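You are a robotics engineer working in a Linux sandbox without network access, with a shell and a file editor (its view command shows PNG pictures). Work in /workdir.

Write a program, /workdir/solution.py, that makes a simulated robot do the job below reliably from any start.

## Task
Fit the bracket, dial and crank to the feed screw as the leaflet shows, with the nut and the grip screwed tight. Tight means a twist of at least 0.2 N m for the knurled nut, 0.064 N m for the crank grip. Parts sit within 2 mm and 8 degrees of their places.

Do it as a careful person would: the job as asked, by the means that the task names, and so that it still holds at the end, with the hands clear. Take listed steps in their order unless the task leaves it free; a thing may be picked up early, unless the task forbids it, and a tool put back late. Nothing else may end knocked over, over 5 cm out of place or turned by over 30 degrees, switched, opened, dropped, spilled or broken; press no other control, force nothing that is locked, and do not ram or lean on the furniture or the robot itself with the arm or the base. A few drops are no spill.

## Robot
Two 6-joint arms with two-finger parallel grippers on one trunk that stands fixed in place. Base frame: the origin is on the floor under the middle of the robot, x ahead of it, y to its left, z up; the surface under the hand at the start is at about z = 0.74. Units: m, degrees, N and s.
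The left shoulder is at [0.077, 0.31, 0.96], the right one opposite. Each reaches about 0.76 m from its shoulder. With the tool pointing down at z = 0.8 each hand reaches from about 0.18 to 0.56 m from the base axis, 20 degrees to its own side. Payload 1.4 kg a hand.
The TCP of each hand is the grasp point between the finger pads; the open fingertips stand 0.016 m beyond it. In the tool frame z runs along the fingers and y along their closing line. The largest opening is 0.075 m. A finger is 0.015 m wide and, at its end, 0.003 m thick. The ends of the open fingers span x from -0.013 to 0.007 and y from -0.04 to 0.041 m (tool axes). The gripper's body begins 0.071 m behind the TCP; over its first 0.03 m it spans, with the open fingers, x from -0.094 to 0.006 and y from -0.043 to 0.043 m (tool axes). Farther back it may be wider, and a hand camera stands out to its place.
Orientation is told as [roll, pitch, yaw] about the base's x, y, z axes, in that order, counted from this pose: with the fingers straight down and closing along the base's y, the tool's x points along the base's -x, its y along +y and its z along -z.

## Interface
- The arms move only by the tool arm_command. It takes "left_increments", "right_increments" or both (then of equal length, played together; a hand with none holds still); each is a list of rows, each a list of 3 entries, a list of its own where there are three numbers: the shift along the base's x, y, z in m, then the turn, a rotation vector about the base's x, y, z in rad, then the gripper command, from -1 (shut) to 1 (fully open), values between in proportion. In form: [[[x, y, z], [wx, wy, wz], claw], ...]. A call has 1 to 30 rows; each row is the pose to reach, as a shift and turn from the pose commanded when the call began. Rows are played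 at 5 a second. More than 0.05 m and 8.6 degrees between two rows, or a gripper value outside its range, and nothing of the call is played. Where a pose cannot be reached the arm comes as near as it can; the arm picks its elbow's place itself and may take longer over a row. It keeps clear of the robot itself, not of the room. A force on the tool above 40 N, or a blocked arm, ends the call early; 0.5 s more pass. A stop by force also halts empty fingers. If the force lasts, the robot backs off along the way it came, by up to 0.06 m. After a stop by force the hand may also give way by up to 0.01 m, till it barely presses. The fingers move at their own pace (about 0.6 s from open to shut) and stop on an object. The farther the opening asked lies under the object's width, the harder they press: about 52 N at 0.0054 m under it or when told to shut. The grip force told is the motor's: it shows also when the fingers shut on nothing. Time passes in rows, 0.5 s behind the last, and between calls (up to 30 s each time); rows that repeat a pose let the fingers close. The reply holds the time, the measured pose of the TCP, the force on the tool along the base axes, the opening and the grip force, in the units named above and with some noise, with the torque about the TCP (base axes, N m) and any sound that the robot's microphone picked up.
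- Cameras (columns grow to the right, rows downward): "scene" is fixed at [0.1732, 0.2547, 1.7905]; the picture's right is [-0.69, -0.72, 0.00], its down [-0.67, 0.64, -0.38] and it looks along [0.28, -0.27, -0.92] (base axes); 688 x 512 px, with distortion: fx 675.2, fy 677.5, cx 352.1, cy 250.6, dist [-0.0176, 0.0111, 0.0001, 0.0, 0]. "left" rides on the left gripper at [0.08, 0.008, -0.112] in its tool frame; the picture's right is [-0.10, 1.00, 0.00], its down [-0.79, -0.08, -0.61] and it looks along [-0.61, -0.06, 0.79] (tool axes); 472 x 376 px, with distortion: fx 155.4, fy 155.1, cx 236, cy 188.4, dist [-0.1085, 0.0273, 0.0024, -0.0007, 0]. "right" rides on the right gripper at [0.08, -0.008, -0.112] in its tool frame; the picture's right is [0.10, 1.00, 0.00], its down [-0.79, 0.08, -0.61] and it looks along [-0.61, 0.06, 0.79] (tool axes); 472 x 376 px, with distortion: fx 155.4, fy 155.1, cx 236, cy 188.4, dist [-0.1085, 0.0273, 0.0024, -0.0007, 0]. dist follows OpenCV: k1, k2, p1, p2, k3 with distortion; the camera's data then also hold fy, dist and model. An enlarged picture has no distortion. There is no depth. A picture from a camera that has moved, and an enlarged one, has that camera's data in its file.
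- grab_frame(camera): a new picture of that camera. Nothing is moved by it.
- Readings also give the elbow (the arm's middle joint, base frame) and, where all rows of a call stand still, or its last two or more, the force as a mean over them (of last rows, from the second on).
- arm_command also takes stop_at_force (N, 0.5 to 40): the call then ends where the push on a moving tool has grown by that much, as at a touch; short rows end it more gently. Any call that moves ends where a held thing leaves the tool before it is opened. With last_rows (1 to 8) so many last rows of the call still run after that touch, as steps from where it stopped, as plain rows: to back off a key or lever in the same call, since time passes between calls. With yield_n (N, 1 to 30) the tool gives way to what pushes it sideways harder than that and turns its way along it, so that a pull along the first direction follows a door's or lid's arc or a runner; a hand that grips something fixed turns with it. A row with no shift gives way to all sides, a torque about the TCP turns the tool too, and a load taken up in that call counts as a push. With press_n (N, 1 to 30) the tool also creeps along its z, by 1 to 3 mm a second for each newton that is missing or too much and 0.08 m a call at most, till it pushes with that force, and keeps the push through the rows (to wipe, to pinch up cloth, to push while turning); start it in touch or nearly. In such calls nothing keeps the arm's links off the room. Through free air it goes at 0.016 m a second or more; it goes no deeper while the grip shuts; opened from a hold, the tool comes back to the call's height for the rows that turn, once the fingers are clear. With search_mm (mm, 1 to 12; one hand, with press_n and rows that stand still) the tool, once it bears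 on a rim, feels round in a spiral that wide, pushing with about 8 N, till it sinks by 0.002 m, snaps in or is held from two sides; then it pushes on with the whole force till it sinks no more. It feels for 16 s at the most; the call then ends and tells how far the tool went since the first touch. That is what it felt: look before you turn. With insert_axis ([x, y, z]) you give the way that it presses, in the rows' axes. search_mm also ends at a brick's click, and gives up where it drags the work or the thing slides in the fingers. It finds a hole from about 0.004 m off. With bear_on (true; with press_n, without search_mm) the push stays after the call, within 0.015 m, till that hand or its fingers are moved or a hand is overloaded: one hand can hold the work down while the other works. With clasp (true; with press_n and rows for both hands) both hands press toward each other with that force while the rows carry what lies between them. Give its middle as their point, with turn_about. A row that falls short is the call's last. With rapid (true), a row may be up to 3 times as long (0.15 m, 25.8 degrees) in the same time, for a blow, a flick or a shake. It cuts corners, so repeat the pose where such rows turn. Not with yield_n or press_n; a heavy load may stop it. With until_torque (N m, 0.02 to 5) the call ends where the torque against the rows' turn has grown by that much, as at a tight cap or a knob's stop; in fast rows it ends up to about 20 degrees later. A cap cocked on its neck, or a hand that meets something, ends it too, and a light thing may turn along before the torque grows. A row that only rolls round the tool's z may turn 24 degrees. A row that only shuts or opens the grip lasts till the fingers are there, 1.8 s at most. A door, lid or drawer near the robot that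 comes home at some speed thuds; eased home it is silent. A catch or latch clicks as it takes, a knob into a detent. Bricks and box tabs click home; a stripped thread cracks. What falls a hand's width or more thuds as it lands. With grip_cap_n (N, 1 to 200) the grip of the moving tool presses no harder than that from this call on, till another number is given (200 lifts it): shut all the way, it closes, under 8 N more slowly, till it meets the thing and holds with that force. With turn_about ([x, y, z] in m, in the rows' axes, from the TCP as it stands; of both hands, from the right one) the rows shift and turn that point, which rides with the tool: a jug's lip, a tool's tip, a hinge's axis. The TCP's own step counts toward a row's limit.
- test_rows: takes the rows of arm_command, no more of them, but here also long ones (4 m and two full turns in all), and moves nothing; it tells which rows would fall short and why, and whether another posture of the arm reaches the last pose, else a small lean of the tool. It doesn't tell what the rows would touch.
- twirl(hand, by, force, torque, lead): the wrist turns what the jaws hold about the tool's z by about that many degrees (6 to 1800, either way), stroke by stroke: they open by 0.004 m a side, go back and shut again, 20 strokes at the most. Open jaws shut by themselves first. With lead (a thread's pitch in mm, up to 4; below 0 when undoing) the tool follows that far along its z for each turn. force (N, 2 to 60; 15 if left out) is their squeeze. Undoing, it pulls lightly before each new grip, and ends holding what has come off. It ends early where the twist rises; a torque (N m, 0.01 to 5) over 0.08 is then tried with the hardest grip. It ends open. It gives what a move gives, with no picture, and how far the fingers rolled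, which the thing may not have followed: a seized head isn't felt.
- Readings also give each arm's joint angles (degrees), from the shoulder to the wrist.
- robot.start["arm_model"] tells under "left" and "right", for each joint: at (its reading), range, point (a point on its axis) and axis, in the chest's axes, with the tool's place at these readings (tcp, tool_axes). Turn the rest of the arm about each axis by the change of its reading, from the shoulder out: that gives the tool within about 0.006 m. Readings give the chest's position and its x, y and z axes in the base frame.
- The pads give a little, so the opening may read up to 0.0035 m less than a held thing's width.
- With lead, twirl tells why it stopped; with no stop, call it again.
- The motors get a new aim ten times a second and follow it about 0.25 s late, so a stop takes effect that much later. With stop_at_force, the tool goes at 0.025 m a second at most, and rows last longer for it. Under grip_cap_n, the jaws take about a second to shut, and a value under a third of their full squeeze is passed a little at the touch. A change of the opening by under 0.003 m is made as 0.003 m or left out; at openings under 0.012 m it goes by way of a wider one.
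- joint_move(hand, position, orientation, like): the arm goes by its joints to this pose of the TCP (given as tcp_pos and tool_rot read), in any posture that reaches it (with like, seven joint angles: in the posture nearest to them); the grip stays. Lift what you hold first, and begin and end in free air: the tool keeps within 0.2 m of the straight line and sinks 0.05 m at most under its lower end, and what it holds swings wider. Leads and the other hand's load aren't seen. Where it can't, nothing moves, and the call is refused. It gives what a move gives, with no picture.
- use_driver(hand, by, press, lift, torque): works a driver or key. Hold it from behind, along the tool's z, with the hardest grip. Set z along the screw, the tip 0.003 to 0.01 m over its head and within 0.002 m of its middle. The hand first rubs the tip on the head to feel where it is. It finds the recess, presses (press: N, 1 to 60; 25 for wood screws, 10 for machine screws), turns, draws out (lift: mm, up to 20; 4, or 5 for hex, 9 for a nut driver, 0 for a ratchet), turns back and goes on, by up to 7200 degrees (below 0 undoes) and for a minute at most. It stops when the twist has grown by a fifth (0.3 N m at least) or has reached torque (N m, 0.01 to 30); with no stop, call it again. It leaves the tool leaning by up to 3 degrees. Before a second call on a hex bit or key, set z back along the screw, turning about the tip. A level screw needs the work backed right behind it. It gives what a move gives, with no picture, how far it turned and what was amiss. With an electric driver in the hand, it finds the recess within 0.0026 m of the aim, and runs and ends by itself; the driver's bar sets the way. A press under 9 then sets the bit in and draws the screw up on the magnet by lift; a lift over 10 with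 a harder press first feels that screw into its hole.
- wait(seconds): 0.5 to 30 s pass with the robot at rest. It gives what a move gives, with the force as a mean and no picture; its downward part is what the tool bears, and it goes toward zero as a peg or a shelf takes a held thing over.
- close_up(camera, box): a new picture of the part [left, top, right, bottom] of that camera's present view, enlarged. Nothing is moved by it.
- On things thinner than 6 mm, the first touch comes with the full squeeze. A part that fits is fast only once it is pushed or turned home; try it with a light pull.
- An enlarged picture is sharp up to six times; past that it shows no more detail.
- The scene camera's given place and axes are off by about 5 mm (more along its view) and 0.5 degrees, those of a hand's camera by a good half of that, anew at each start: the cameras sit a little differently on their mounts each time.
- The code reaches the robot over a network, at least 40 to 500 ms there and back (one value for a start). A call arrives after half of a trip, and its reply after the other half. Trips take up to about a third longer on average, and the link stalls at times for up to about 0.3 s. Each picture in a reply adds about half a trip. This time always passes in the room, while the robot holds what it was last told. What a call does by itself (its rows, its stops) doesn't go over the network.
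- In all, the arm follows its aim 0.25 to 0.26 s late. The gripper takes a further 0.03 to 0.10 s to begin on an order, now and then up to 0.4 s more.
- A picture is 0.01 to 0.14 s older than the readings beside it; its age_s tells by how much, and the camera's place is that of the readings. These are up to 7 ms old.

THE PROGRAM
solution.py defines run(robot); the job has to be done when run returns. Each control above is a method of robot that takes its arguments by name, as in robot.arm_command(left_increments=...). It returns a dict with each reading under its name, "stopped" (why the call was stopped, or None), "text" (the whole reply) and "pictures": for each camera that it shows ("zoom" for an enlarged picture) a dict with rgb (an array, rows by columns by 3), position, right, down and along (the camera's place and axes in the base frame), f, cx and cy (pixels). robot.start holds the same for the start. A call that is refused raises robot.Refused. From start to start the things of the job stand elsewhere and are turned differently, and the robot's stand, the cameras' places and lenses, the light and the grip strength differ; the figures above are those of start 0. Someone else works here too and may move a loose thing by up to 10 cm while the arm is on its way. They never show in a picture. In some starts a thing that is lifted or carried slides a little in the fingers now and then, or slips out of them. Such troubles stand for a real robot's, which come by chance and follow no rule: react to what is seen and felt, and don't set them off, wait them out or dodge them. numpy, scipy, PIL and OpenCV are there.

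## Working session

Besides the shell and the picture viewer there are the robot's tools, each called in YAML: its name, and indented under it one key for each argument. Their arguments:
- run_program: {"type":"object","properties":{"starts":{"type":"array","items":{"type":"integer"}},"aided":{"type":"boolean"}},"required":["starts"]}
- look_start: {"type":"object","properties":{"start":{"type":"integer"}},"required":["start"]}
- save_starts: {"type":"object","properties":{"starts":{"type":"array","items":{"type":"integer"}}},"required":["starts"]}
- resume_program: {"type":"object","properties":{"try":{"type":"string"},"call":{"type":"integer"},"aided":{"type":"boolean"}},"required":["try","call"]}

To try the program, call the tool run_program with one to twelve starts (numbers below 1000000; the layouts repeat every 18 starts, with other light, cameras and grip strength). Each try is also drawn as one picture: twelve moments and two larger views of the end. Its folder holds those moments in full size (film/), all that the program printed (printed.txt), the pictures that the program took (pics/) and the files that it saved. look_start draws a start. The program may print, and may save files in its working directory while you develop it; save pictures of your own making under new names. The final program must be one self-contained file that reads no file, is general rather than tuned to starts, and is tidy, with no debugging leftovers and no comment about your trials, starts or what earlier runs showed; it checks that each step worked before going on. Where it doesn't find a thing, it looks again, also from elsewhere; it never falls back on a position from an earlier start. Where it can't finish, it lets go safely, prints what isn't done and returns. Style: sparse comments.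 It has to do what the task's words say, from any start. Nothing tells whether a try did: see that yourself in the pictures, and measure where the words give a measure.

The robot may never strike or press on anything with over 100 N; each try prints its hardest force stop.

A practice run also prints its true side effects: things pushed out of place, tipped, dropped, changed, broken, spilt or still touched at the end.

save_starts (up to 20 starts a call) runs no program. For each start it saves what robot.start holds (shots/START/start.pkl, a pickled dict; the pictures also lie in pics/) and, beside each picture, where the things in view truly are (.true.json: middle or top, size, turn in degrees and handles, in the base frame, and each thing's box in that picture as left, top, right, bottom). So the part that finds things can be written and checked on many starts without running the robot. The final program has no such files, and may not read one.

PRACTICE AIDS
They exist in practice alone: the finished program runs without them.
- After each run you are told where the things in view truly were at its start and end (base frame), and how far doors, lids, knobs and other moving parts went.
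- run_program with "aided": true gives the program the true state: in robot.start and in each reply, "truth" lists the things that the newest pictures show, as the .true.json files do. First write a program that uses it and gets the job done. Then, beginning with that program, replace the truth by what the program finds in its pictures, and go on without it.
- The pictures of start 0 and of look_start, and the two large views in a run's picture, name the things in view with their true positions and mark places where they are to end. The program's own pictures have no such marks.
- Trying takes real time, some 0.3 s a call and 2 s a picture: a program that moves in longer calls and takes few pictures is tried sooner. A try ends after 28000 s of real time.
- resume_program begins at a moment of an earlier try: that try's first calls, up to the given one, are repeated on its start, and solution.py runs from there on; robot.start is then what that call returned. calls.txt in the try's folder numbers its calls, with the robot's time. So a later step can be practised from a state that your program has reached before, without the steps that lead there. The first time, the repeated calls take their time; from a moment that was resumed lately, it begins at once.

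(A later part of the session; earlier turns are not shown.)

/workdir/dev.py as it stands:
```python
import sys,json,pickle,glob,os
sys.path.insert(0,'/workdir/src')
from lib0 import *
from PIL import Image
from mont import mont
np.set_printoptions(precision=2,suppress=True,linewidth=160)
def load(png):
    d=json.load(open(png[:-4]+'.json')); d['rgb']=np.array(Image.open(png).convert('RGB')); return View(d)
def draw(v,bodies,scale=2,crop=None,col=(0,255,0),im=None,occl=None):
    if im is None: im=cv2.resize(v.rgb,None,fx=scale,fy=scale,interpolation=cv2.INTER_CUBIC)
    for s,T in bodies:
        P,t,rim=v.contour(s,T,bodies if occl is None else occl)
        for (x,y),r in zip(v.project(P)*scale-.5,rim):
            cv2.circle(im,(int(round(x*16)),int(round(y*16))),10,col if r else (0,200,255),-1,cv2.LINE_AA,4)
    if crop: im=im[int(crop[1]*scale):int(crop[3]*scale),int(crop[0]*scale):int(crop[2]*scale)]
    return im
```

```bash
cd /workdir && cat devnote.py lg.py t10.py ed.py build.sh; cat e25.py | head -60
```

```text
import pickle, os, time
_count = [0]
def _fmt(a):
    if isinstance(a, (float, np.floating)): return f"{a:.3f}" if abs(a) < 10 else f"{a:.1f}"
    if isinstance(a, np.ndarray) and a.shape == (6,): return "[" + " ".join(f"{x:.1f}" for x in np.r_[a[:3] * 1e3, np.degrees(a[3:])]) + "]"
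    if isinstance(a, np.ndarray) and a.ndim == 1: return "[" + " ".join(f"{x * 1e3:.1f}" for x in a) + "]"
    if isinstance(a, (list, tuple)): return "(" + " ".join(map(_fmt, a)) + ")"
    return str(a)
_log = open("notes.txt", "w") if "runs" in os.getcwd() else None
def note(*args, view=None, bodies=(), views=None):
    tags = []
    for v in (views or ([view] if view is not None else [])):
        _count[0] += 1
        im = cv2.resize(v.rgb, None, fx=1.5, fy=1.5, interpolation=cv2.INTER_CUBIC)
        for s, T in bodies:
            for x, y in v.project(v.contour(s, T, bodies)[0]) * 1.5 - .5:
                cv2.circle(im, (int(round(x * 16)), int(round(y * 16))), 11, (0, 255, 0), -1, cv2.LINE_AA, 4)
        if _log:
            os.makedirs("dbg", exist_ok=True)
            cv2.imwrite(f"dbg/{_count[0]:03d}.jpg", im[::-1, ::-1, ::-1])
        tags.append(f"#{_count[0]}")
    print(f"{time.process_time():.0f}s", *map(_fmt, args), *tags, file=_log, flush=True)


_rec = open("log.pkl", "wb") if _log else None
def record(*row):
    if _rec:
        pickle.dump(row, _rec); _rec.flush()
_locate, _play = locate, Arm.play
def locate(views, shape, guesses, reach, spread, others=(), hinge=None, least=0.3):
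    out = _locate(views, shape, guesses, reach, spread, others, hinge, least)
    if _rec:
        import sys
        names = {id(k.shape): k.name for k in KINDS} | {id(BOARD): "BOARD", id(SCREW): "SCREW"} | {id(hand(o)): o for o in range(0, 80)}
        nm = lambda bs: [(names.get(id(s)), T) for s, T in bs]
        for v in views:
            if not hasattr(v, "uid"):
                v.uid = _uid[0] = _uid[0] + 1
                record("view", v.uid, cv2.imencode(".jpg", v.rgb, [1, 97, cv2.IMWRITE_JPEG_SAMPLING_FACTOR, cv2.IMWRITE_JPEG_SAMPLING_FACTOR_444])[1], v.f, v.c, v.dist, v.read)
        record("locate", _count[0], [sys._getframe(i).f_code.co_name for i in (1, 2, 3)], [(v.uid, v.T, nm(v.covers)) for v in views], names.get(id(shape)), list(guesses), reach, spread, nm(others), hinge, least, out)
    return out
_uid = [0]
def _logged_play(self, reads, hold=0, first=None, **options):
    import sys
    before = self.command, self.read, getattr(self.robot, "t", 0)
    try:
        return _play(self, reads, hold, first, **options)
    finally:
        record("play", _count[0], sys._getframe(1).f_code.co_name, self.side, before, list(reads), hold, first, self.command, self.read, getattr(self.robot, "t", 0), self.force, self.moment, self.width, self.load and self.load.kind.name)
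Arm.play = _logged_play
Chain.__getstate__ = lambda self: {k: v for k, v in self.__dict__.items() if k != "table"}


class Counted:
    def __init__(self, robot, n=0):
        self._r, self.n, self.start, self.Refused, self.truth, self.t = robot, n, robot.start, robot.Refused, {}, 0
    def __getattr__(self, name):
        f = getattr(self._r, name)
        def call(**kw):
            self.n += 1
            r = f(**kw)
            self.last = r
            self.t = r.get("time", self.t)
            if r.get("truth"):
                self.truth = r["truth"]
            if r.get("stopped"): note("STOPPED", self.n, r["stopped"])
            for k, v in r.items():
                if "out of reach" in k: note("SHORT", self.n, k[:5], v)
            for line in r.get("text", "").splitlines():
                if not (line.startswith(("left_", "right_", "time", "chest", "truth", "picture")) or "joints allow" in line or "out of reach" in line or line.startswith(("stopped", "taken", "stops so far")) or "of its own" in line): note("TEXT", self.n, line[:200])
            return r
        return call
def _names():
    return {id(v): k for k, v in globals().items() if isinstance(v, (type, Kind, Shape)) and not k.startswith("_") and getattr(v, "__module__", __name__) == __name__}
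def checkpoint(job, name):
    names = _names()
    class P(pickle.Pickler):
        def persistent_id(self, o):
            return "robot" if o is job.robot else names.get(id(o))
    with open(f"state_{name}.pkl", "wb") as f:
        pickle.dump(job.robot.n, f); P(f).dump(job)
    note("CHECKPOINT", name, "call", job.robot.n, "t", job.robot.t)
def restore(robot, path):
    class U(pickle.Unpickler):
        def persistent_load(self, k):
            return rb if k == "robot" else globals()[k]
    with open(path, "rb") as f:
        n = pickle.load(f); rb = Counted(robot, n) if robot else None
        return U(f).load()
def truth(job, word):
    th = job.robot.truth
    th = th.get("things", []) if isinstance(th, dict) else th
    scr = [t for t in th if t["name"] == "feed screw board"]
    o = np.array([scr[0]["centre"][0] + .035, scr[0]["centre"][1], .755]) if scr else np.zeros(3)
    for t in th:
        if word in t["name"] and "board" not in t["name"] and not (word == "race" and abs(t["centre"][0] - o[0] + .115) < .001 and t["centre"][2] < .767):
            note("   TRUE", t["name"], np.array(t["centre"]) - o, "foot/top", np.array(t["foot_top_z"]) - .755, "tilt", t["tilt"], "yaw", t["yaw"])
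TRUE = {RACE: "race", BRACKET: "bracket", HUB: "hub", DIAL: "graduated", FIBRE: "fibre", CRANK: "crank arm", WASHER: "black", NUT: "nut", GRIP: "grip"}
_troubles = [0]
def raise_in_dev(job):
    _troubles[0] += 1
    if _troubles[0] > 5: raise SystemExit("too many troubles")
import pickle, numpy as np, cv2
exec(open('lib0.py').read(), globals())
def load(run):
    out=[]
    with open(f'runs/{run}/log.pkl','rb') as f:
        while True:
            try: out.append(pickle.load(f))
            except EOFError: break
    return out
SH={k.name:k.shape for k in KINDS}|{"BOARD":BOARD,"SCREW":SCREW}
def shp(n): return hand(n) if isinstance(n,(int,np.integer)) else SH.get(n)
def locates(run):
    L=load(run); raw={r[1]:r for r in L if r[0]=='view'}
    for r in L:
        if r[0]!='locate': continue
        _,cnt,fn,vs,name,guesses,reach,spr,others,hinge,least,out=r
        def mk(vs=vs):
            res=[]
            for uid,T,cov in vs:
                _,_,jpg,f,c,dist,read=raw[uid]
                v=View(dict(rgb=cv2.imdecode(jpg,1),position=read[:3,3],right=read[:3,0],down=read[:3,1],along=read[:3,2],f=f[0],fy=f[1],cx=c[0],cy=c[1],dist=dist))
                v.T=T; v.covers=[(shp(n),P) for n,P in cov if shp(n) is not None]; res.append(v)
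            return res
        yield dict(cnt=cnt,fn=fn,views=mk,name=name,guesses=guesses,reach=reach,spread=spr,others=[(shp(n),P) for n,P in others if shp(n) is not None],othern=others,hinge=hinge,least=least,T=out[0],support=out[1],uids=[v[0] for v in vs])
def side_view(v,T,zs,rs):
    """picture laid on the plane through the axis facing the eye"""
    eye=apply(inv(T),v.eye); d=unit(eye*[1,1,0]); s=np.cross(UP,d)
    P=apply(T,(rs[None,:,None]*s+zs[:,None,None]*UP)*MM)
    v.img=v.rgb.astype(np.float32)
    return v.sample(v.project(P)).clip(0,255).astype(np.uint8), np.degrees(np.arctan2(eye[2]-zs.mean()*MM,norm(eye[:2])))
from dev import *
from t8 import names
import time
SS={}
for ks,v in {(0,4):(.48,-.085),(1,):(.48,.115),(2,6,7,13):(.53,-.035),(3,11):(.53,-.085),(5,):(.58,.015),(8,17):(.48,.015),(9,):(.53,.115),(10,):(.58,-.085),(12,):(.48,-.035),(14,):(.48,.065),(15,):(.53,.015),(16,):(.53,.065)}.items():
    for k in ks: SS[k]=v
class Rb: pass
def bench(s,cls=Planner):
    rb=Rb();rb.start=pickle.load(open(f'shots/{s}/start.pkl','rb'));b=cls(rb);tr={}
    for f in glob.glob('shots/*/pics/*.true.json'):
        if int(f.split('/')[1])%18==s%18:
            for t in json.load(open(f))['things']: tr[t['name'],round(t['centre'][1],2)]=t
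    tr=list(tr.values());
    b.base=frame([*SS[s%18],.755])
    hold={RACE:[(-.115,.11,.007),(-.115,.17,.007)],FIBRE:[(-.115,-.11,.007)],WASHER:[(-.115,-.175,.007)],CRANK:[(0,-.1485,.007)],GRIP:[(0,-.27,.004)]}
    for p in b.parts:
        if p.kind in hold: p.pose=b.base@frame(hold[p.kind].pop(0),rot_z(-90));continue
        ts=[t for t in tr if names.get(t['name']) is p.kind]
        if not ts: print('no',p.kind.name);continue
        t=ts[0];R=rot([0,-np.radians(t['tilt']),0])@rot_z(t['yaw']);p.pose=frame(t['centre'],R)@frame([0,0,-p.kind.height/2e3])
    return b
def txt(pl,pose):
    hd=lambda T:np.degrees(np.arctan2(T[1,1],T[0,1]))-90
    return f"{pl.arm.side[0]}{pl.merit:.0f} p{np.degrees(np.arccos(-pl.grasp[2,2])):.0f} {wrap(hd(pose@pl.grasp)):.0f}>{wrap(hd(pl.target@pl.grasp)):.0f}"
if __name__=='__main__':
  for s in map(int,sys.argv[1:]) if sys.argv[1:] else range(18):
    b=bench(s);t0=time.time();out=[]
    for p in b.parts:
        if p.pose is None: continue
        if p.kind is NUT and s%18 in(1,10): p.pose=resting(NUT,np.r_[p.middle[:2],.74],0,180)
        pl=b.plan(p,p.pose);o=p.kind.name[:2].upper()+' '
        if not pl or pl.merit<1:
            f=b.plan_ferry(p)
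            if f: o+='{'+txt(f,p.pose)+'}';p.pose=f.target;pl=b.plan(p,p.pose)
        if pl and p.kind is CRANK and abs(yaw_of(pl.target)+90)>5:
            o+='['+txt(pl,p.pose)+']';p.pose=raised(pl.target,.012);pl=b.plan(p,p.pose)
        if pl and p.kind in LEADS:
            sw=b.sweep(pl.arm,p,pl.grasp);a,G,ys=b.plan_strokes(p);o+=f'(first {wrap(yaw_of(pl.target)-sw[-1]-90)+90:.0f}; {a.side[0]}{tilt_of(G@frame(R=TOOL_DOWN)):.0f} {ys[0]:.0f}..{ys[-1]:.0f}) '
        out.append(o+(txt(pl,p.pose) if pl else 'NONE'));p.pose=b.seat(p,-90);p.fitted=True
    print(s,'|'.join(out),f'{time.time()-t0:.0f}s',flush=True)
def sub(path, old, new, count=1):
    path = "src/" + path if not path.startswith(("dev", "src")) else path
    s = open(path).read()
    assert s.count(old) >= 1, (path, old)
    open(path, "w").write(s.replace(old, new, count))
def between(path, start, end, new):
    path = "src/" + path if not path.startswith(("dev", "src")) else path
    s = open(path).read()
    a = s.index(start); b = s.index(end, a + 1) if end else len(s)
    open(path, "w").write(s[:a] + new + s[b:])
cat src/[a-z]_*.py devnote.py > lib0.py
[ -n "$1" ] && cat lib0.py $1 > solution.py
true


def steer2(self, want):
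    point = self.held[:3, 3] if self.load else np.zeros(3)
    sent, now, goal = (apply(T, point) for T in (self.command, self.read, want))
    lag = np.clip(A * (sent - now) + B * (goal - now), -0.008, 0.008) + UP * C * MM
    return self.play([nudge(want, np.r_[lag, 0, 0, 0])], hold=H)

def run(robot):
    global A, B, C, H
    job = Job(Counted(robot)); job.find_board()
    p = job.parts[0]; old = Arm.steer
    job.park(job.arms[0]); arm = job.arms[1]
    for heading, pitch in [(30, 45), (70, 45), (-10, 60)]:
        T = frame(apply(job.base, [0, 0, 0.215]), hand_axes(heading, pitch))
        for name, fn, A, B, C, H in [("old", old, 0, 0, 0, 1), ("a", steer2, .9, .1, .4, 1), ("b", steer2, 1, 0, 0, 1), ("c", steer2, .9, .1, .4, 3)]:
            Arm.steer = fn
            for dx in (0.002, -0.002):
                job.travel(arm, raised(T, 0.06)); arm.follow([nudge(T, np.r_[dx, dx, 0.045, 0, 0, 0])], hold=2)
                note("CASE", name)
                job.glide(arm, raised(T, 0.03)); job.glide(arm, raised(T, 0.01)); job.glide(arm, T, 0.003)
```

```bash
cd /workdir && sh build.sh e0.py && time python t10.py 2>&1 | cut -c1-200 | tail -60
```

```text
0 TH l12 p45 -40>-40|BR r12 p45 49>3|TH r12 p45 50>30|HU r12 p45 62>30|DI l10 p45 -15>-40|FI r11 p45 20>30|CR r17 p45 90>90|BL l11 p45 -60>-40|NU (first 120; r45 100..-40) r10 p45 19>70|GR (first 125;
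1 TH r12 p45 60>30|BR l12 p45 -6>-37|TH l12 p40 0>-40|HU l12 p45 19>-40|DI l10 p45 21>-40|FI l11 p45 -40>-40|CR r10 p45 90>90|BL l11 p45 -50>-40|NU {r8 p132 70>-50}(first 85; l45 45..-95) r10 p70 130>
2 TH l12 p45 -30>-40|BR l11 p45 -68>-7|TH r12 p45 50>30|HU l12 p45 -11>-40|DI l10 p45 -2>-40|FI l11 p45 -50>-40|CR r12 p45 90>90|BL r11 p45 10>30|NU (first 100; r65 100..-40) r10 p45 7>70|GR (first 11
3 TH r12 p45 40>30|BR l10 p52 35>-67|TH r12 p45 50>30|HU r12 p52 54>30|DI l10 p45 -3>-40|FI r11 p45 20>30|CR r14 p45 90>90|BL r11 p45 10>30|NU (first 115; r45 95..-45) r10 p45 -5>70|GR (first 120; r45
4 TH l12 p45 -40>-40|BR r12 p45 57>73|TH r12 p45 50>30|HU l12 p45 -5>-40|DI r10 p45 61>30|FI r11 p45 20>30|CR r17 p45 90>90|BL l11 p45 -60>-40|NU (first 120; r45 100..-40) r10 p45 40>70|GR (first 125;
5 TH l12 p45 -20>-40|BR l11 p45 -57>-17|TH l12 p45 -20>-40|HU l12 p45 -4>-40|DI l9 p45 -42>-40|FI l11 p45 -40>-40|CR [r6 p52 90>30]r18 p72 30>90|BL l11 p45 -50>-40|NU (first 75; l65 30..-90) r10 p52 1
6 TH l12 p45 -30>-40|BR r11 p45 37>-17|TH r12 p45 50>30|HU l12 p45 2>-40|DI l10 p45 -10>-40|FI l11 p45 -50>-40|CR r12 p45 90>90|BL r11 p45 10>30|NU (first 100; r65 100..-40) r10 p45 12>70|GR (first 11
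7 TH l12 p45 -30>-40|BR r12 p45 37>-7|TH r12 p45 50>30|HU l12 p45 -5>-40|DI l10 p45 -10>-40|FI l11 p45 -50>-40|CR r12 p45 90>90|BL r11 p45 10>30|NU (first 100; r65 100..-40) r10 p45 45>70|GR (first 11
8 TH l12 p45 -30>-40|BR r12 p45 45>63|TH l12 p45 -20>-40|HU l12 p45 6>-40|DI l10 p45 7>-40|FI l11 p45 -50>-40|CR r17 p45 90>90|BL l11 p45 -60>-40|NU (first 105; l45 35..-105) l10 p45 -62>0|GR (first 1
9 TH l12 p45 -10>-40|BR l12 p45 -6>-17|TH l12 p45 0>-40|HU l12 p45 21>-40|DI l10 p45 12>-40|FI l11 p45 -40>-40|CR [r9 p45 90>30]r16 p60 30>90|BL l11 p45 -50>-40|NU (first 55; l45 50..-90) r10 p52 23>6
10 TH r12 p45 40>30|BR r3 p40 61>63|TH r12 p45 40>30|HU l5 p52 -6>-40|DI r10 p52 42>30|FI r11 p45 10>30|CR [r2 p40 90>30]r12 p72 30>90|BL r11 p45 10>30|NU {r9 p132 10>-90}(first 115; r55 85..-40) r10 
11 TH r12 p45 40>30|BR r12 p45 57>73|TH r12 p45 50>30|HU l12 p52 -8>-40|DI l10 p45 -1>-40|FI r11 p45 20>30|CR r14 p45 90>90|BL r11 p45 10>30|NU (first 115; r45 95..-45) r10 p45 33>70|GR (first 120; r4
12 TH r12 p45 50>30|BR l11 p45 3>-87|TH l12 p45 -30>-40|HU l12 p45 0>-40|DI r10 p45 60>30|FI r11 p45 30>30|CR r17 p45 90>90|BL l11 p45 -60>-40|NU (first 100; r45 105..-35) l9 p45 -53>0|GR (first 120; 
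13 TH l12 p45 -30>-40|BR l12 p45 -11>-57|TH r12 p45 50>30|HU l12 p45 0>-40|DI l10 p45 -2>-40|FI l11 p45 -50>-40|CR r12 p45 90>90|BL r11 p45 10>30|NU (first 100; r65 100..-40) r10 p45 -11>70|GR (first 
14 TH l12 p45 -20>-40|BR l12 p45 4>-37|TH r12 p45 60>30|HU l12 p45 6>-40|DI l10 p45 0>-40|FI r11 p45 40>30|CR r17 p45 90>90|BL r11 p45 30>30|NU (first 85; l45 40..-100) r10 p45 27>70|GR (first 95; l45
15 TH r12 p45 50>30|BR r12 p45 39>43|TH l12 p45 -20>-40|HU l12 p45 5>-40|DI l10 p45 2>-40|FI r11 p45 30>30|CR [r9 p45 90>30]r14 p45 30>90|BL r11 p45 20>30|NU (first 90; l55 35..-95) r10 p45 2>70|GR (f
16 TH l12 p45 -20>-40|BR r12 p45 68>43|TH l12 p45 -10>-40|HU l12 p45 4>-40|DI l10 p45 14>-40|FI l11 p45 -40>-40|CR [r9 p45 90>30]r19 p60 30>90|BL l11 p45 -50>-40|NU (first 50; l45 40..-95) r10 p45 22>
17 TH l12 p45 -30>-40|BR r11 p45 71>-17|TH l12 p45 -20>-40|HU l12 p45 7>-40|DI l10 p45 -1>-40|FI l11 p45 -50>-40|CR r17 p45 90>90|BL l11 p45 -60>-40|NU (first 100; l45 35..-105) r10 p45 8>70|GR (first
real	0m51.625s
user	0m51.277s
sys	0m0.202s
```

```bash
cd /workdir && for s in 36 37 41 46; do echo == $s; grep "CHECKPOINT p[6-9]\|strokes\|TROUBLE\|start thread" runs/034_start$s/notes.txt | cut -c1-150; done; grep -A60 "strokes" runs/034_start37/notes.txt | grep "stroke\|inspect\|TRUE" | head -50 | cut -c1-170
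```

```text
== 36
16s TROUBLE Lost the dial isn't where it was
21s CHECKPOINT p6_0 call 351 t 460.2
23s CHECKPOINT p7_0 call 391 t 514.0
25s CHECKPOINT p8_0 call 438 t 576.1
27s start thread 70.0 M [-60.0 -160.0 80.0] [-2.2 -3.3 -5.0]
27s CHECKPOINT p8_1 call 480 t 645.1
27s strokes right 45.0 100.0 -40.0
29s CHECKPOINT p9_0 call 548 t 893.4
30s TROUBLE Lost the grip isn't where it was
30s CHECKPOINT p9_1 call 553 t 902.5
31s TROUBLE Lost the grip isn't where it was
31s CHECKPOINT p9_2 call 566 t 919.2
32s TROUBLE Lost the grip isn't where it was
32s CHECKPOINT p9_3 call 575 t 932.0
33s TROUBLE Lost the grip isn't where it was
33s CHECKPOINT p9_4 call 585 t 945.4
34s TROUBLE Lost the grip isn't where it was
== 37
23s CHECKPOINT p6_0 call 389 t 497.1
25s CHECKPOINT p7_0 call 434 t 557.5
27s CHECKPOINT p8_0 call 482 t 623.5
28s CHECKPOINT p8_1 call 506 t 660.4
32s TROUBLE Trouble the nut can't be made out over its place
32s CHECKPOINT p8_2 call 535 t 707.2
34s CHECKPOINT p8_3 call 576 t 776.5
37s start thread 70.0 M [-60.0 -130.0 90.0] [-5.6 0.3 0.6]
37s CHECKPOINT p8_4 call 646 t 864.7
38s strokes left 45.0 50.0 -90.0
39s CHECKPOINT p9_0 call 708 t 1112.5
50s start thread 70.0 M [30.0 -60.0 70.0] [-4.5 -7.1 -3.9]
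50s CHECKPOINT p9_1 call 776 t 1207.8
51s strokes left 45.0 45.0 -95.0
52s TROUBLE Trouble the grip can't be made out
52s CHECKPOINT p9_2 call 808 t 1325.7
52s strokes left 45.0 45.0 -95.0
52s TROUBLE Trouble a stroke on the grip went amiss: the fingers missed it
52s CHECKPOINT p9_3 call 834 t 1402.0
52s strokes left 45.0 45.0 -95.0
53s TROUBLE Trouble a stroke on the grip went amiss: the fingers missed it
53s CHECKPOINT p9_4 call 851 t 1437.4
53s strokes left 45.0 45.0 -95.0
53s TROUBLE Trouble a stroke on the grip went amiss: stopped in row 21 (left hand): the held thing left the tool; the commanded pose is now the measur
53s CHECKPOINT p9_5 call 870 t 1477.1
54s strokes left 45.0 45.0 -95.0
54s TROUBLE Trouble a stroke on the grip went amiss: the fingers missed it
== 41
21s CHECKPOINT p6_0 call 379 t 375.3
27s TROUBLE Trouble the crank has shifted too far in the fingers
27s CHECKPOINT p6_1 call 448 t 443.9
29s CHECKPOINT p6_2 call 499 t 501.1
31s CHECKPOINT p7_0 call 535 t 540.5
33s CHECKPOINT p8_0 call 579 t 591.4
35s start thread 60.4 M [180.0 -20.0 120.0] [-5.7 -6.6 -4.6]
35s CHECKPOINT p8_1 call 618 t 646.9
35s strokes left 75.0 35.0 -90.0
37s TROUBLE Refused row 2 steps farther than a row can; nothing moved
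37s CHECKPOINT p8_2 call 669 t 815.7
37s strokes left 75.0 35.0 -90.0
37s TROUBLE Trouble a stroke on the nut went amiss: the fingers missed it
37s CHECKPOINT p8_3 call 685 t 842.1
38s strokes left 75.0 35.0 -90.0
38s TROUBLE Trouble the left arm was stopped on its way: row 4 (row 4: the arm is stretched; short by 0.008 m and 4.0 degrees)
38s CHECKPOINT p8_4 call 689 t 848.1
38s strokes left 75.0 35.0 -90.0
39s TROUBLE Trouble a stroke on the nut went amiss: stopped in row 16 (left hand): the held thing left the tool; the commanded pose is now the measure
39s CHECKPOINT p8_5 call 717 t 924.9
39s strokes left 75.0 35.0 -90.0
40s TROUBLE Trouble a stroke on the nut went amiss: the fingers missed it
== 46
12s TROUBLE Trouble the bracket has shifted too far in the fingers
14s TROUBLE Lost the bracket has left the fingers
28s CHECKPOINT p6_0 call 433 t 506.7
30s CHECKPOINT p6_1 call 478 t 564.0
38s TROUBLE Trouble the crank won't go down
38s CHECKPOINT p6_2 call 601 t 682.0
39s CHECKPOINT p7_0 call 634 t 715.1
41s CHECKPOINT p8_0 call 673 t 765.6
44s start thread 70.0 M [-40.0 -10.0 100.0] [-2.4 -1.7 -2.9]
44s CHECKPOINT p8_1 call 719 t 833.1
44s strokes right 65.0 90.0 -45.0
46s CHECKPOINT p9_0 call 774 t 1035.5
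46s TROUBLE Lost the grip isn't where it was
46s CHECKPOINT p9_1 call 778 t 1043.1
47s TROUBLE Lost the grip isn't where it was
47s CHECKPOINT p9_2 call 787 t 1054.3
48s TROUBLE Lost the grip isn't where it was
38s strokes left 45.0 50.0 -90.0
38s  stroke 0 7.587 M 0.050 24.9 [-0.6 -0.3 -1.3 -0.7 -0.0 -2.1] [-7.8 -0.3 -1.1]
38s  stroke 1 7.118 M 0.030 24.9 [-1.5 -1.2 0.7 -0.9 -0.0 -2.1] [-6.7 -0.9 -0.9]
38s  stroke 2 6.650 M 0.070 24.9 [1.3 -1.8 0.5 -0.9 0.4 -0.7] [-6.8 -0.4 0.5]
38s  stroke 3 6.181 M 0.060 25.1 [-0.3 -0.9 -0.1 -0.5 -0.4 -2.2] [-6.6 0.5 -0.3]
38s inspect nut 0.764 [-0.4 0.3 5.8 0.1 -0.2 0.0] #243
38s    TRUE knurled nut [0.0 0.0 181.0] foot/top [173.0 188.0] tilt 0 yaw 140.0
38s  stroke 4 5.779 M 0.060 25.1 [-0.2 -0.4 0.2 -0.9 -0.2 -2.4] [-6.0 0.9 -0.9]
38s  stroke 5 5.310 M 0.050 25.1 [-0.2 -0.6 1.8 -0.7 -0.2 -2.3] [-5.6 0.1 0.2]
38s  stroke 6 4.841 M 0.070 24.9 [0.9 -0.6 -0.5 -0.1 0.2 -1.0] [-5.6 0.2 -0.4]
38s  stroke 7 4.372 M 0.040 24.6 [-0.2 -0.3 0.9 -0.4 -0.3 -2.3] [-5.6 0.4 -0.5]
39s inspect nut 0.787 [-0.4 0.3 3.9 0.2 -0.1 -0.0] #244
39s    TRUE knurled nut [0.0 0.0 179.0] foot/top [171.0 186.0] tilt 0 yaw -55.0
39s  stroke 8 3.917 M 0.070 24.6 [0.3 0.2 -0.4 -0.2 -0.5 -2.5] [-5.5 -0.5 -0.8]
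39s  stroke 9 3.448 M 0.050 24.6 [-0.1 -0.5 -0.1 -0.1 -0.4 -2.6] [-6.1 -0.8 -1.4]
39s  stroke 10 2.979 M 0.040 24.6 [-0.6 0.3 1.3 -0.3 0.0 -2.3] [-7.3 0.1 -0.8]
39s  stroke 11 2.510 M 0.120 24.9 [-0.3 -0.1 1.7 -0.3 0.2 -2.1] [-6.4 -1.0 -1.3]
39s inspect nut 0.778 [-0.4 0.3 1.9 0.1 -0.1 -0.0] #245
39s    TRUE knurled nut [0.0 0.0 177.0] foot/top [170.0 185.0] tilt 0 yaw 120.0
39s  stroke 12 1.994 M 0.080 24.6 [-0.4 -0.3 -0.3 -0.1 0.2 -2.2] [-6.5 -1.6 -0.5]
39s  stroke 13 1.525 M 0.070 24.9 [0.9 -0.1 1.1 -0.4 -0.1 -1.1] [-3.0 -2.0 0.5]
39s  stroke 14 1.056 M 0.150 24.9 [-0.3 -0.4 -0.1 -0.2 -0.3 -2.7] [-6.2 0.2 0.0]
39s  stroke 15 0.587 M 0.410 24.2 [-0.4 -0.3 0.1 -0.3 0.2 -2.4] [-6.3 -1.1 -2.0]
39s inspect nut 0.738 [-0.0 -0.1 0.6 0.1 -0.0 0.0] #246
39s    TRUE knurled nut [0.0 0.0 175.0] foot/top [168.0 183.0] tilt 0 yaw -67.0
39s  stroke 16 0.343 M 0.120 24.6 [-0.7 3.1 -2.2 0.7 -0.4 -2.7] [-4.8 -2.5 -0.7]
39s  stroke 17 -0.126 M 0.240 24.6 [-0.8 0.1 -0.7 0.3 0.0 -2.9] [-5.6 0.0 -0.7]
39s  stroke 18 -0.594 M 0.200 24.6 [-0.5 0.2 -0.6 0.2 0.2 -2.7] [-3.9 -1.4 -0.7]
39s  stroke 19 -1.063 M 0.240 24.6 [-0.2 0.1 -0.3 0.6 0.1 -2.8] [-4.6 -1.4 -0.8]
39s inspect nut 0.759 [-0.2 0.0 0.3 0.1 -0.0 0.0] #247
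39s    TRUE knurled nut [0.0 0.0 175.0] foot/top [168.0 183.0] tilt 0 yaw -81.0
51s strokes left 45.0 45.0 -95.0
51s  stroke 0 3.866 M 0.030 15.4 [-0.3 -0.1 0.5 -0.7 -0.5 -2.1] [-8.1 0.6 -1.7]
51s  stroke 1 3.491 M 0.070 16.5 [0.9 0.9 -1.1 -0.2 -0.3 -2.0] [-8.0 -0.6 -0.8]
51s  stroke 2 3.116 M 0.050 16.1 [0.3 -2.2 1.7 -1.0 -0.3 -2.2] [-8.1 0.5 -1.7]
51s  stroke 3 2.741 M 0.090 16.3 [1.0 -1.6 1.7 -1.2 -0.7 -2.4] [-8.8 0.4 -0.4]
51s inspect grip 0.566 [-0.9 0.8 2.6 0.7 -0.1 0.0] #277
51s    TRUE crank grip [-3.0 -44.0 185.0] foot/top [156.0 214.0] tilt 0 yaw 64.0
51s  stroke 4 2.468 M 0.040 15.6 [-0.0 0.5 -0.6 -0.3 -0.1 -2.3] [-7.4 -1.0 -2.5]
51s  stroke 5 2.093 M 0.080 16.1 [1.2 -0.7 0.3 -0.3 -0.4 -2.3] [-8.9 0.4 -2.8]
51s  stroke 6 1.718 M 0.080 16.5 [-1.2 -2.9 2.6 -1.4 0.0 -2.5] [-8.1 0.5 -2.0]
51s  stroke 7 1.343 M 0.070 15.8 [1.7 -1.0 1.3 -0.8 -0.5 -2.7] [-9.6 0.5 -0.5]
52s inspect grip 0.400 [-0.5 0.7 2.0 0.1 0.2 -0.0] #278
52s    TRUE crank grip [-4.0 -44.0 184.0] foot/top [155.0 213.0] tilt 0 yaw -125.0
52s    TRUE crank grip [-4.0 -44.0 184.0] foot/top [155.0 213.0] tilt 0 yaw -125.0
52s strokes left 45.0 45.0 -95.0
52s  stroke 0 0.968 M 0.040 15.4 [-0.4 1.4 -1.4 -0.4 -0.4 -2.0] [-8.4 -0.3 -0.6]
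52s  stroke 1 0.593 M 0.090 16.5 [1.3 0.4 -0.6 -0.0 -0.2 -1.3] [-7.8 -0.6 -0.6]
52s  stroke 2 0.218 M 0.170 14.3 [-3.6 4.5 -4.3 1.3 0.7 -2.0] [-6.2 -1.9 0.0]
52s  stroke 3 -0.157 M 0.190 13.9 [3.4 5.2 0.6 1.2 -0.7 -1.6] [-7.5 -5.1 -5.1]
```

```bash
cd /workdir && ls e*.py | tr '\n' ' '; cat e24.py | head -60; ls runs | tail -12; cat start0/pics/000_scene.true.json 2>/dev/null | head -c 600
```

```text
e0.py e1.py e10.py e11.py e12.py e13.py e14.py e15.py e16.py e17.py e18.py e19.py e2.py e20.py e21.py e22.py e23.py e24.py e25.py e3.py e4.py e5.py e6.py e7.py e8.py e9.py ed.py err1.py err2.py 

def run(robot):
    job = Job(Counted(robot)); job.find_board()
    nut = job.parts[8]; nut.seat = 0.2
    for p in job.parts[:8]: p.pose, p.fitted = job.seat(p, -90), True
    arm, G, yaws = job.plan_strokes(nut)
    job.park(job.other(arm))
    note("strokes", arm.side, tilt_of(G @ frame(R=TOOL_DOWN)), yaws[0], yaws[-1])
    yaws = np.linspace(yaws[0], yaws[-1], 25)
    reads = arm.readings([job.seat(nut, y) @ G for y in yaws])
    job.travel(arm, raised(job.seat(nut, yaws[12]) @ G, 0.01))
    q = arm.chain.solve(reads)[0]
    arm.play(reads[12::-1], hold=1)
    for ff in (0, 0.5):
        for way in (1, -1):
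            qq, rr = q[::way], reads[::way]
            lead = ff * arm.SLACK * np.tanh(np.gradient(qq, axis=0) / np.radians(0.5))
            cmd = list(arm.chain.forward(qq + lead)[0])
            for k in range(0, 24, 2):
                arm.play(cmd[k + 1:k + 3], hold=2)
                note("SWEEP", ff, way, k + 2, gap(rr[k + 2], arm.read), "M", arm.moment[2])
    for n in range(2):
        for way in (1, -1):
            rr = reads[::way]
            arm.play(rr[1:], hold=0); a = gap(rr[-1], arm.read); m = arm.moment[2]
            arm.play(rr[-1:], hold=1); note("FULL", way, a, gap(rr[-1], arm.read), m, arm.moment[2])
032_start36
032_start37
033_start36
033_start37
034_start36
034_start37
034_start41
034_start46
035_start36
035_start46
036_start36
036_start46
```

```bash
cd /workdir && for s in 36 37 41 46; do echo == $s; grep -h "inspect" runs/034_start$s/notes.txt | awk '{ $1=""; $2=""; print }' | head -11 | cut -c1-90 | paste - - ; done; grep -B22 -A3 "inspect fibre" runs/034_start46/notes.txt | grep -v glide | cut -c1-150
```

```text
== 36
  thrust race 0.887 [-0.0 0.2 -0.5 0.2 -0.1 -20.3] #40 #41	  bracket 0.821 [0.0 0.3 -0.2 -0.3 0.3 92.6] #59 #60
  thrust race 0.713 [0.3 -0.0 -0.4 -0.1 -0.2 -0.1] #75 #76	  hub 0.870 [0.3 -0.2 -0.1 -0.3 0.1 -29.9] #91 #92
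  dial 0.866 [0.7 0.0 -0.3 -0.0 0.0 -29.6] #111 #112	  fibre washer 0.894 [0.3 0.1 0.1 -0.1 -0.3 10.1] #127 #128
  crank 0.521 [-0.9 0.1 -1.4 1.0 0.1 -89.5] #142 #143	  black washer 0.849 [-0.2 -0.5 0.9 3.4 -0.6 19.4] #157 #158
  nut 0.726 [-0.9 0.2 7.5 0.5 -0.2 -7.8] #173	  nut 0.807 [-0.8 -0.2 5.5 0.5 0.0 -0.0] #179
  nut 0.844 [-0.8 -0.2 3.6 0.5 -0.1 -0.0] #180	
== 37
  thrust race 0.848 [0.1 -0.3 -0.4 -0.1 0.1 -30.1] #67 #68	  bracket 0.525 [0.4 -0.4 0.2 0.6 -0.8 92.8] #84 #85
  thrust race 0.699 [0.1 0.2 -0.2 -0.1 -0.1 -40.2] #100 #101	  hub 0.764 [-0.1 0.4 -0.2 -0.2 -0.5 -59.4] #116 #117
  dial 0.805 [-0.6 0.3 -0.2 -0.2 -0.1 -60.5] #134 #135	  fibre washer 0.855 [-0.1 -0.2 -0.1 -0.0 -0.2 -0.5] #153 #154
  crank 0.544 [-0.4 0.3 -0.3 1.1 0.1 -89.8] #168 #169	  black washer 0.744 [-0.2 -0.3 1.0 2.4 -0.7 10.4] #184 #185
  nut 0.759 [-0.1 0.4 7.6 -0.5 0.6 -67.8] #238	  nut 0.764 [-0.4 0.3 5.8 0.1 -0.2 0.0] #243
  nut 0.787 [-0.4 0.3 3.9 0.2 -0.1 -0.0] #244	
== 41
  thrust race 0.904 [0.1 -0.3 -0.5 -0.1 0.1 -9.8] #43 #44	  bracket 0.808 [0.4 -0.1 -0.2 0.1 -0.0 93.3] #70 #71
  thrust race 0.789 [-0.3 0.3 -0.2 -0.0 0.0 -8.9] #88 #89	  hub 0.863 [0.1 -0.5 -0.0 0.2 0.0 -39.0] #103 #104
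  dial 0.843 [0.0 -0.4 -0.4 0.1 0.1 10.2] #120 #121	  fibre washer 0.947 [0.0 -0.0 -0.2 0.2 0.1 11.4] #136 #137
  crank 0.610 [-0.2 -0.5 11.0 1.9 -0.2 -149.5] #175 #176	  crank 0.828 [0.2 -0.0 0.6 -0.1 1.0 -90.5] #188 #189
  black washer 0.776 [0.3 -0.5 0.6 -0.7 0.3 20.2] #203 #204	  nut 0.693 [0.1 -0.0 8.7 0.2 -0.5 -8.1] #217
  nut 0.793 [0.9 -1.7 6.2 -1.0 0.0 0.0] #224	
== 46
  thrust race 0.904 [0.3 -0.1 -0.6 0.1 0.1 -10.3] #47 #48	  bracket 0.574 [-0.1 0.4 -0.1 -0.0 0.1 93.8] #86 #87
  thrust race 0.702 [-0.4 -0.2 -0.2 -0.0 0.0 -10.5] #102 #103	  hub 0.861 [-0.0 -0.1 0.1 0.4 0.5 -30.4] #119 #120
  dial 0.829 [0.1 -0.5 -0.2 -0.1 0.2 -10.0] #138 #139	  fibre washer 0.470 [2.5 0.7 1.0 0.0 1.6 19.1] #154 #155
  crank 0.664 [-0.3 0.9 11.4 3.7 1.1 -151.3] #169 #170	  crank 0.776 [0.4 0.0 0.4 1.3 0.6 -90.7] #218 #219
  black washer 0.907 [-0.1 -0.6 0.8 2.7 -0.6 19.1] #232 #233	  nut 0.702 [0.0 -0.1 4.2 0.1 -0.5 51.6] #246
  nut 0.652 [-0.3 -0.0 2.6 -0.0 0.1 0.0] #251	
27s   sight 0.760 [0.2 0.6 0.5]
27s   sight 0.877 [0.9 -0.0 0.7]
27s held 0.786 [-0.0 0.2 0.3 -0.0 0.0 0.0] at [-0.9 -0.1 171.7] 0.376 #150 #151
27s    TRUE fibre washer [-0.0 0.0 174.0] foot/top [172.0 176.0] tilt 0 yaw -71.0
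27s   sight 0.761 [0.1 1.3 0.6]
27s   sight 0.000 [0.0 0.0 0.0]
28s held 0.615 [2.0 -1.0 -0.0 0.0 -0.0 0.0] at [3.7 0.5 152.9] 1.692 #152 #153
28s    TRUE fibre washer [3.0 1.0 155.0] foot/top [152.0 158.0] tilt 2 yaw -71.0
28s   sight 0.868 [0.9 0.2 0.4]
28s   sight 0.975 [0.4 0.5 1.5]
28s inspect fibre washer 0.470 [2.5 0.7 1.0 0.0 1.6 19.1] #154 #155
28s    TRUE fibre washer [3.0 1.0 153.0] foot/top [148.0 158.0] tilt 9 yaw -71.0
28s CHECKPOINT p6_0 call 433 t 506.7
28s PLAN crank  right 5.586 pitch 40.0 90.4 30.0
```

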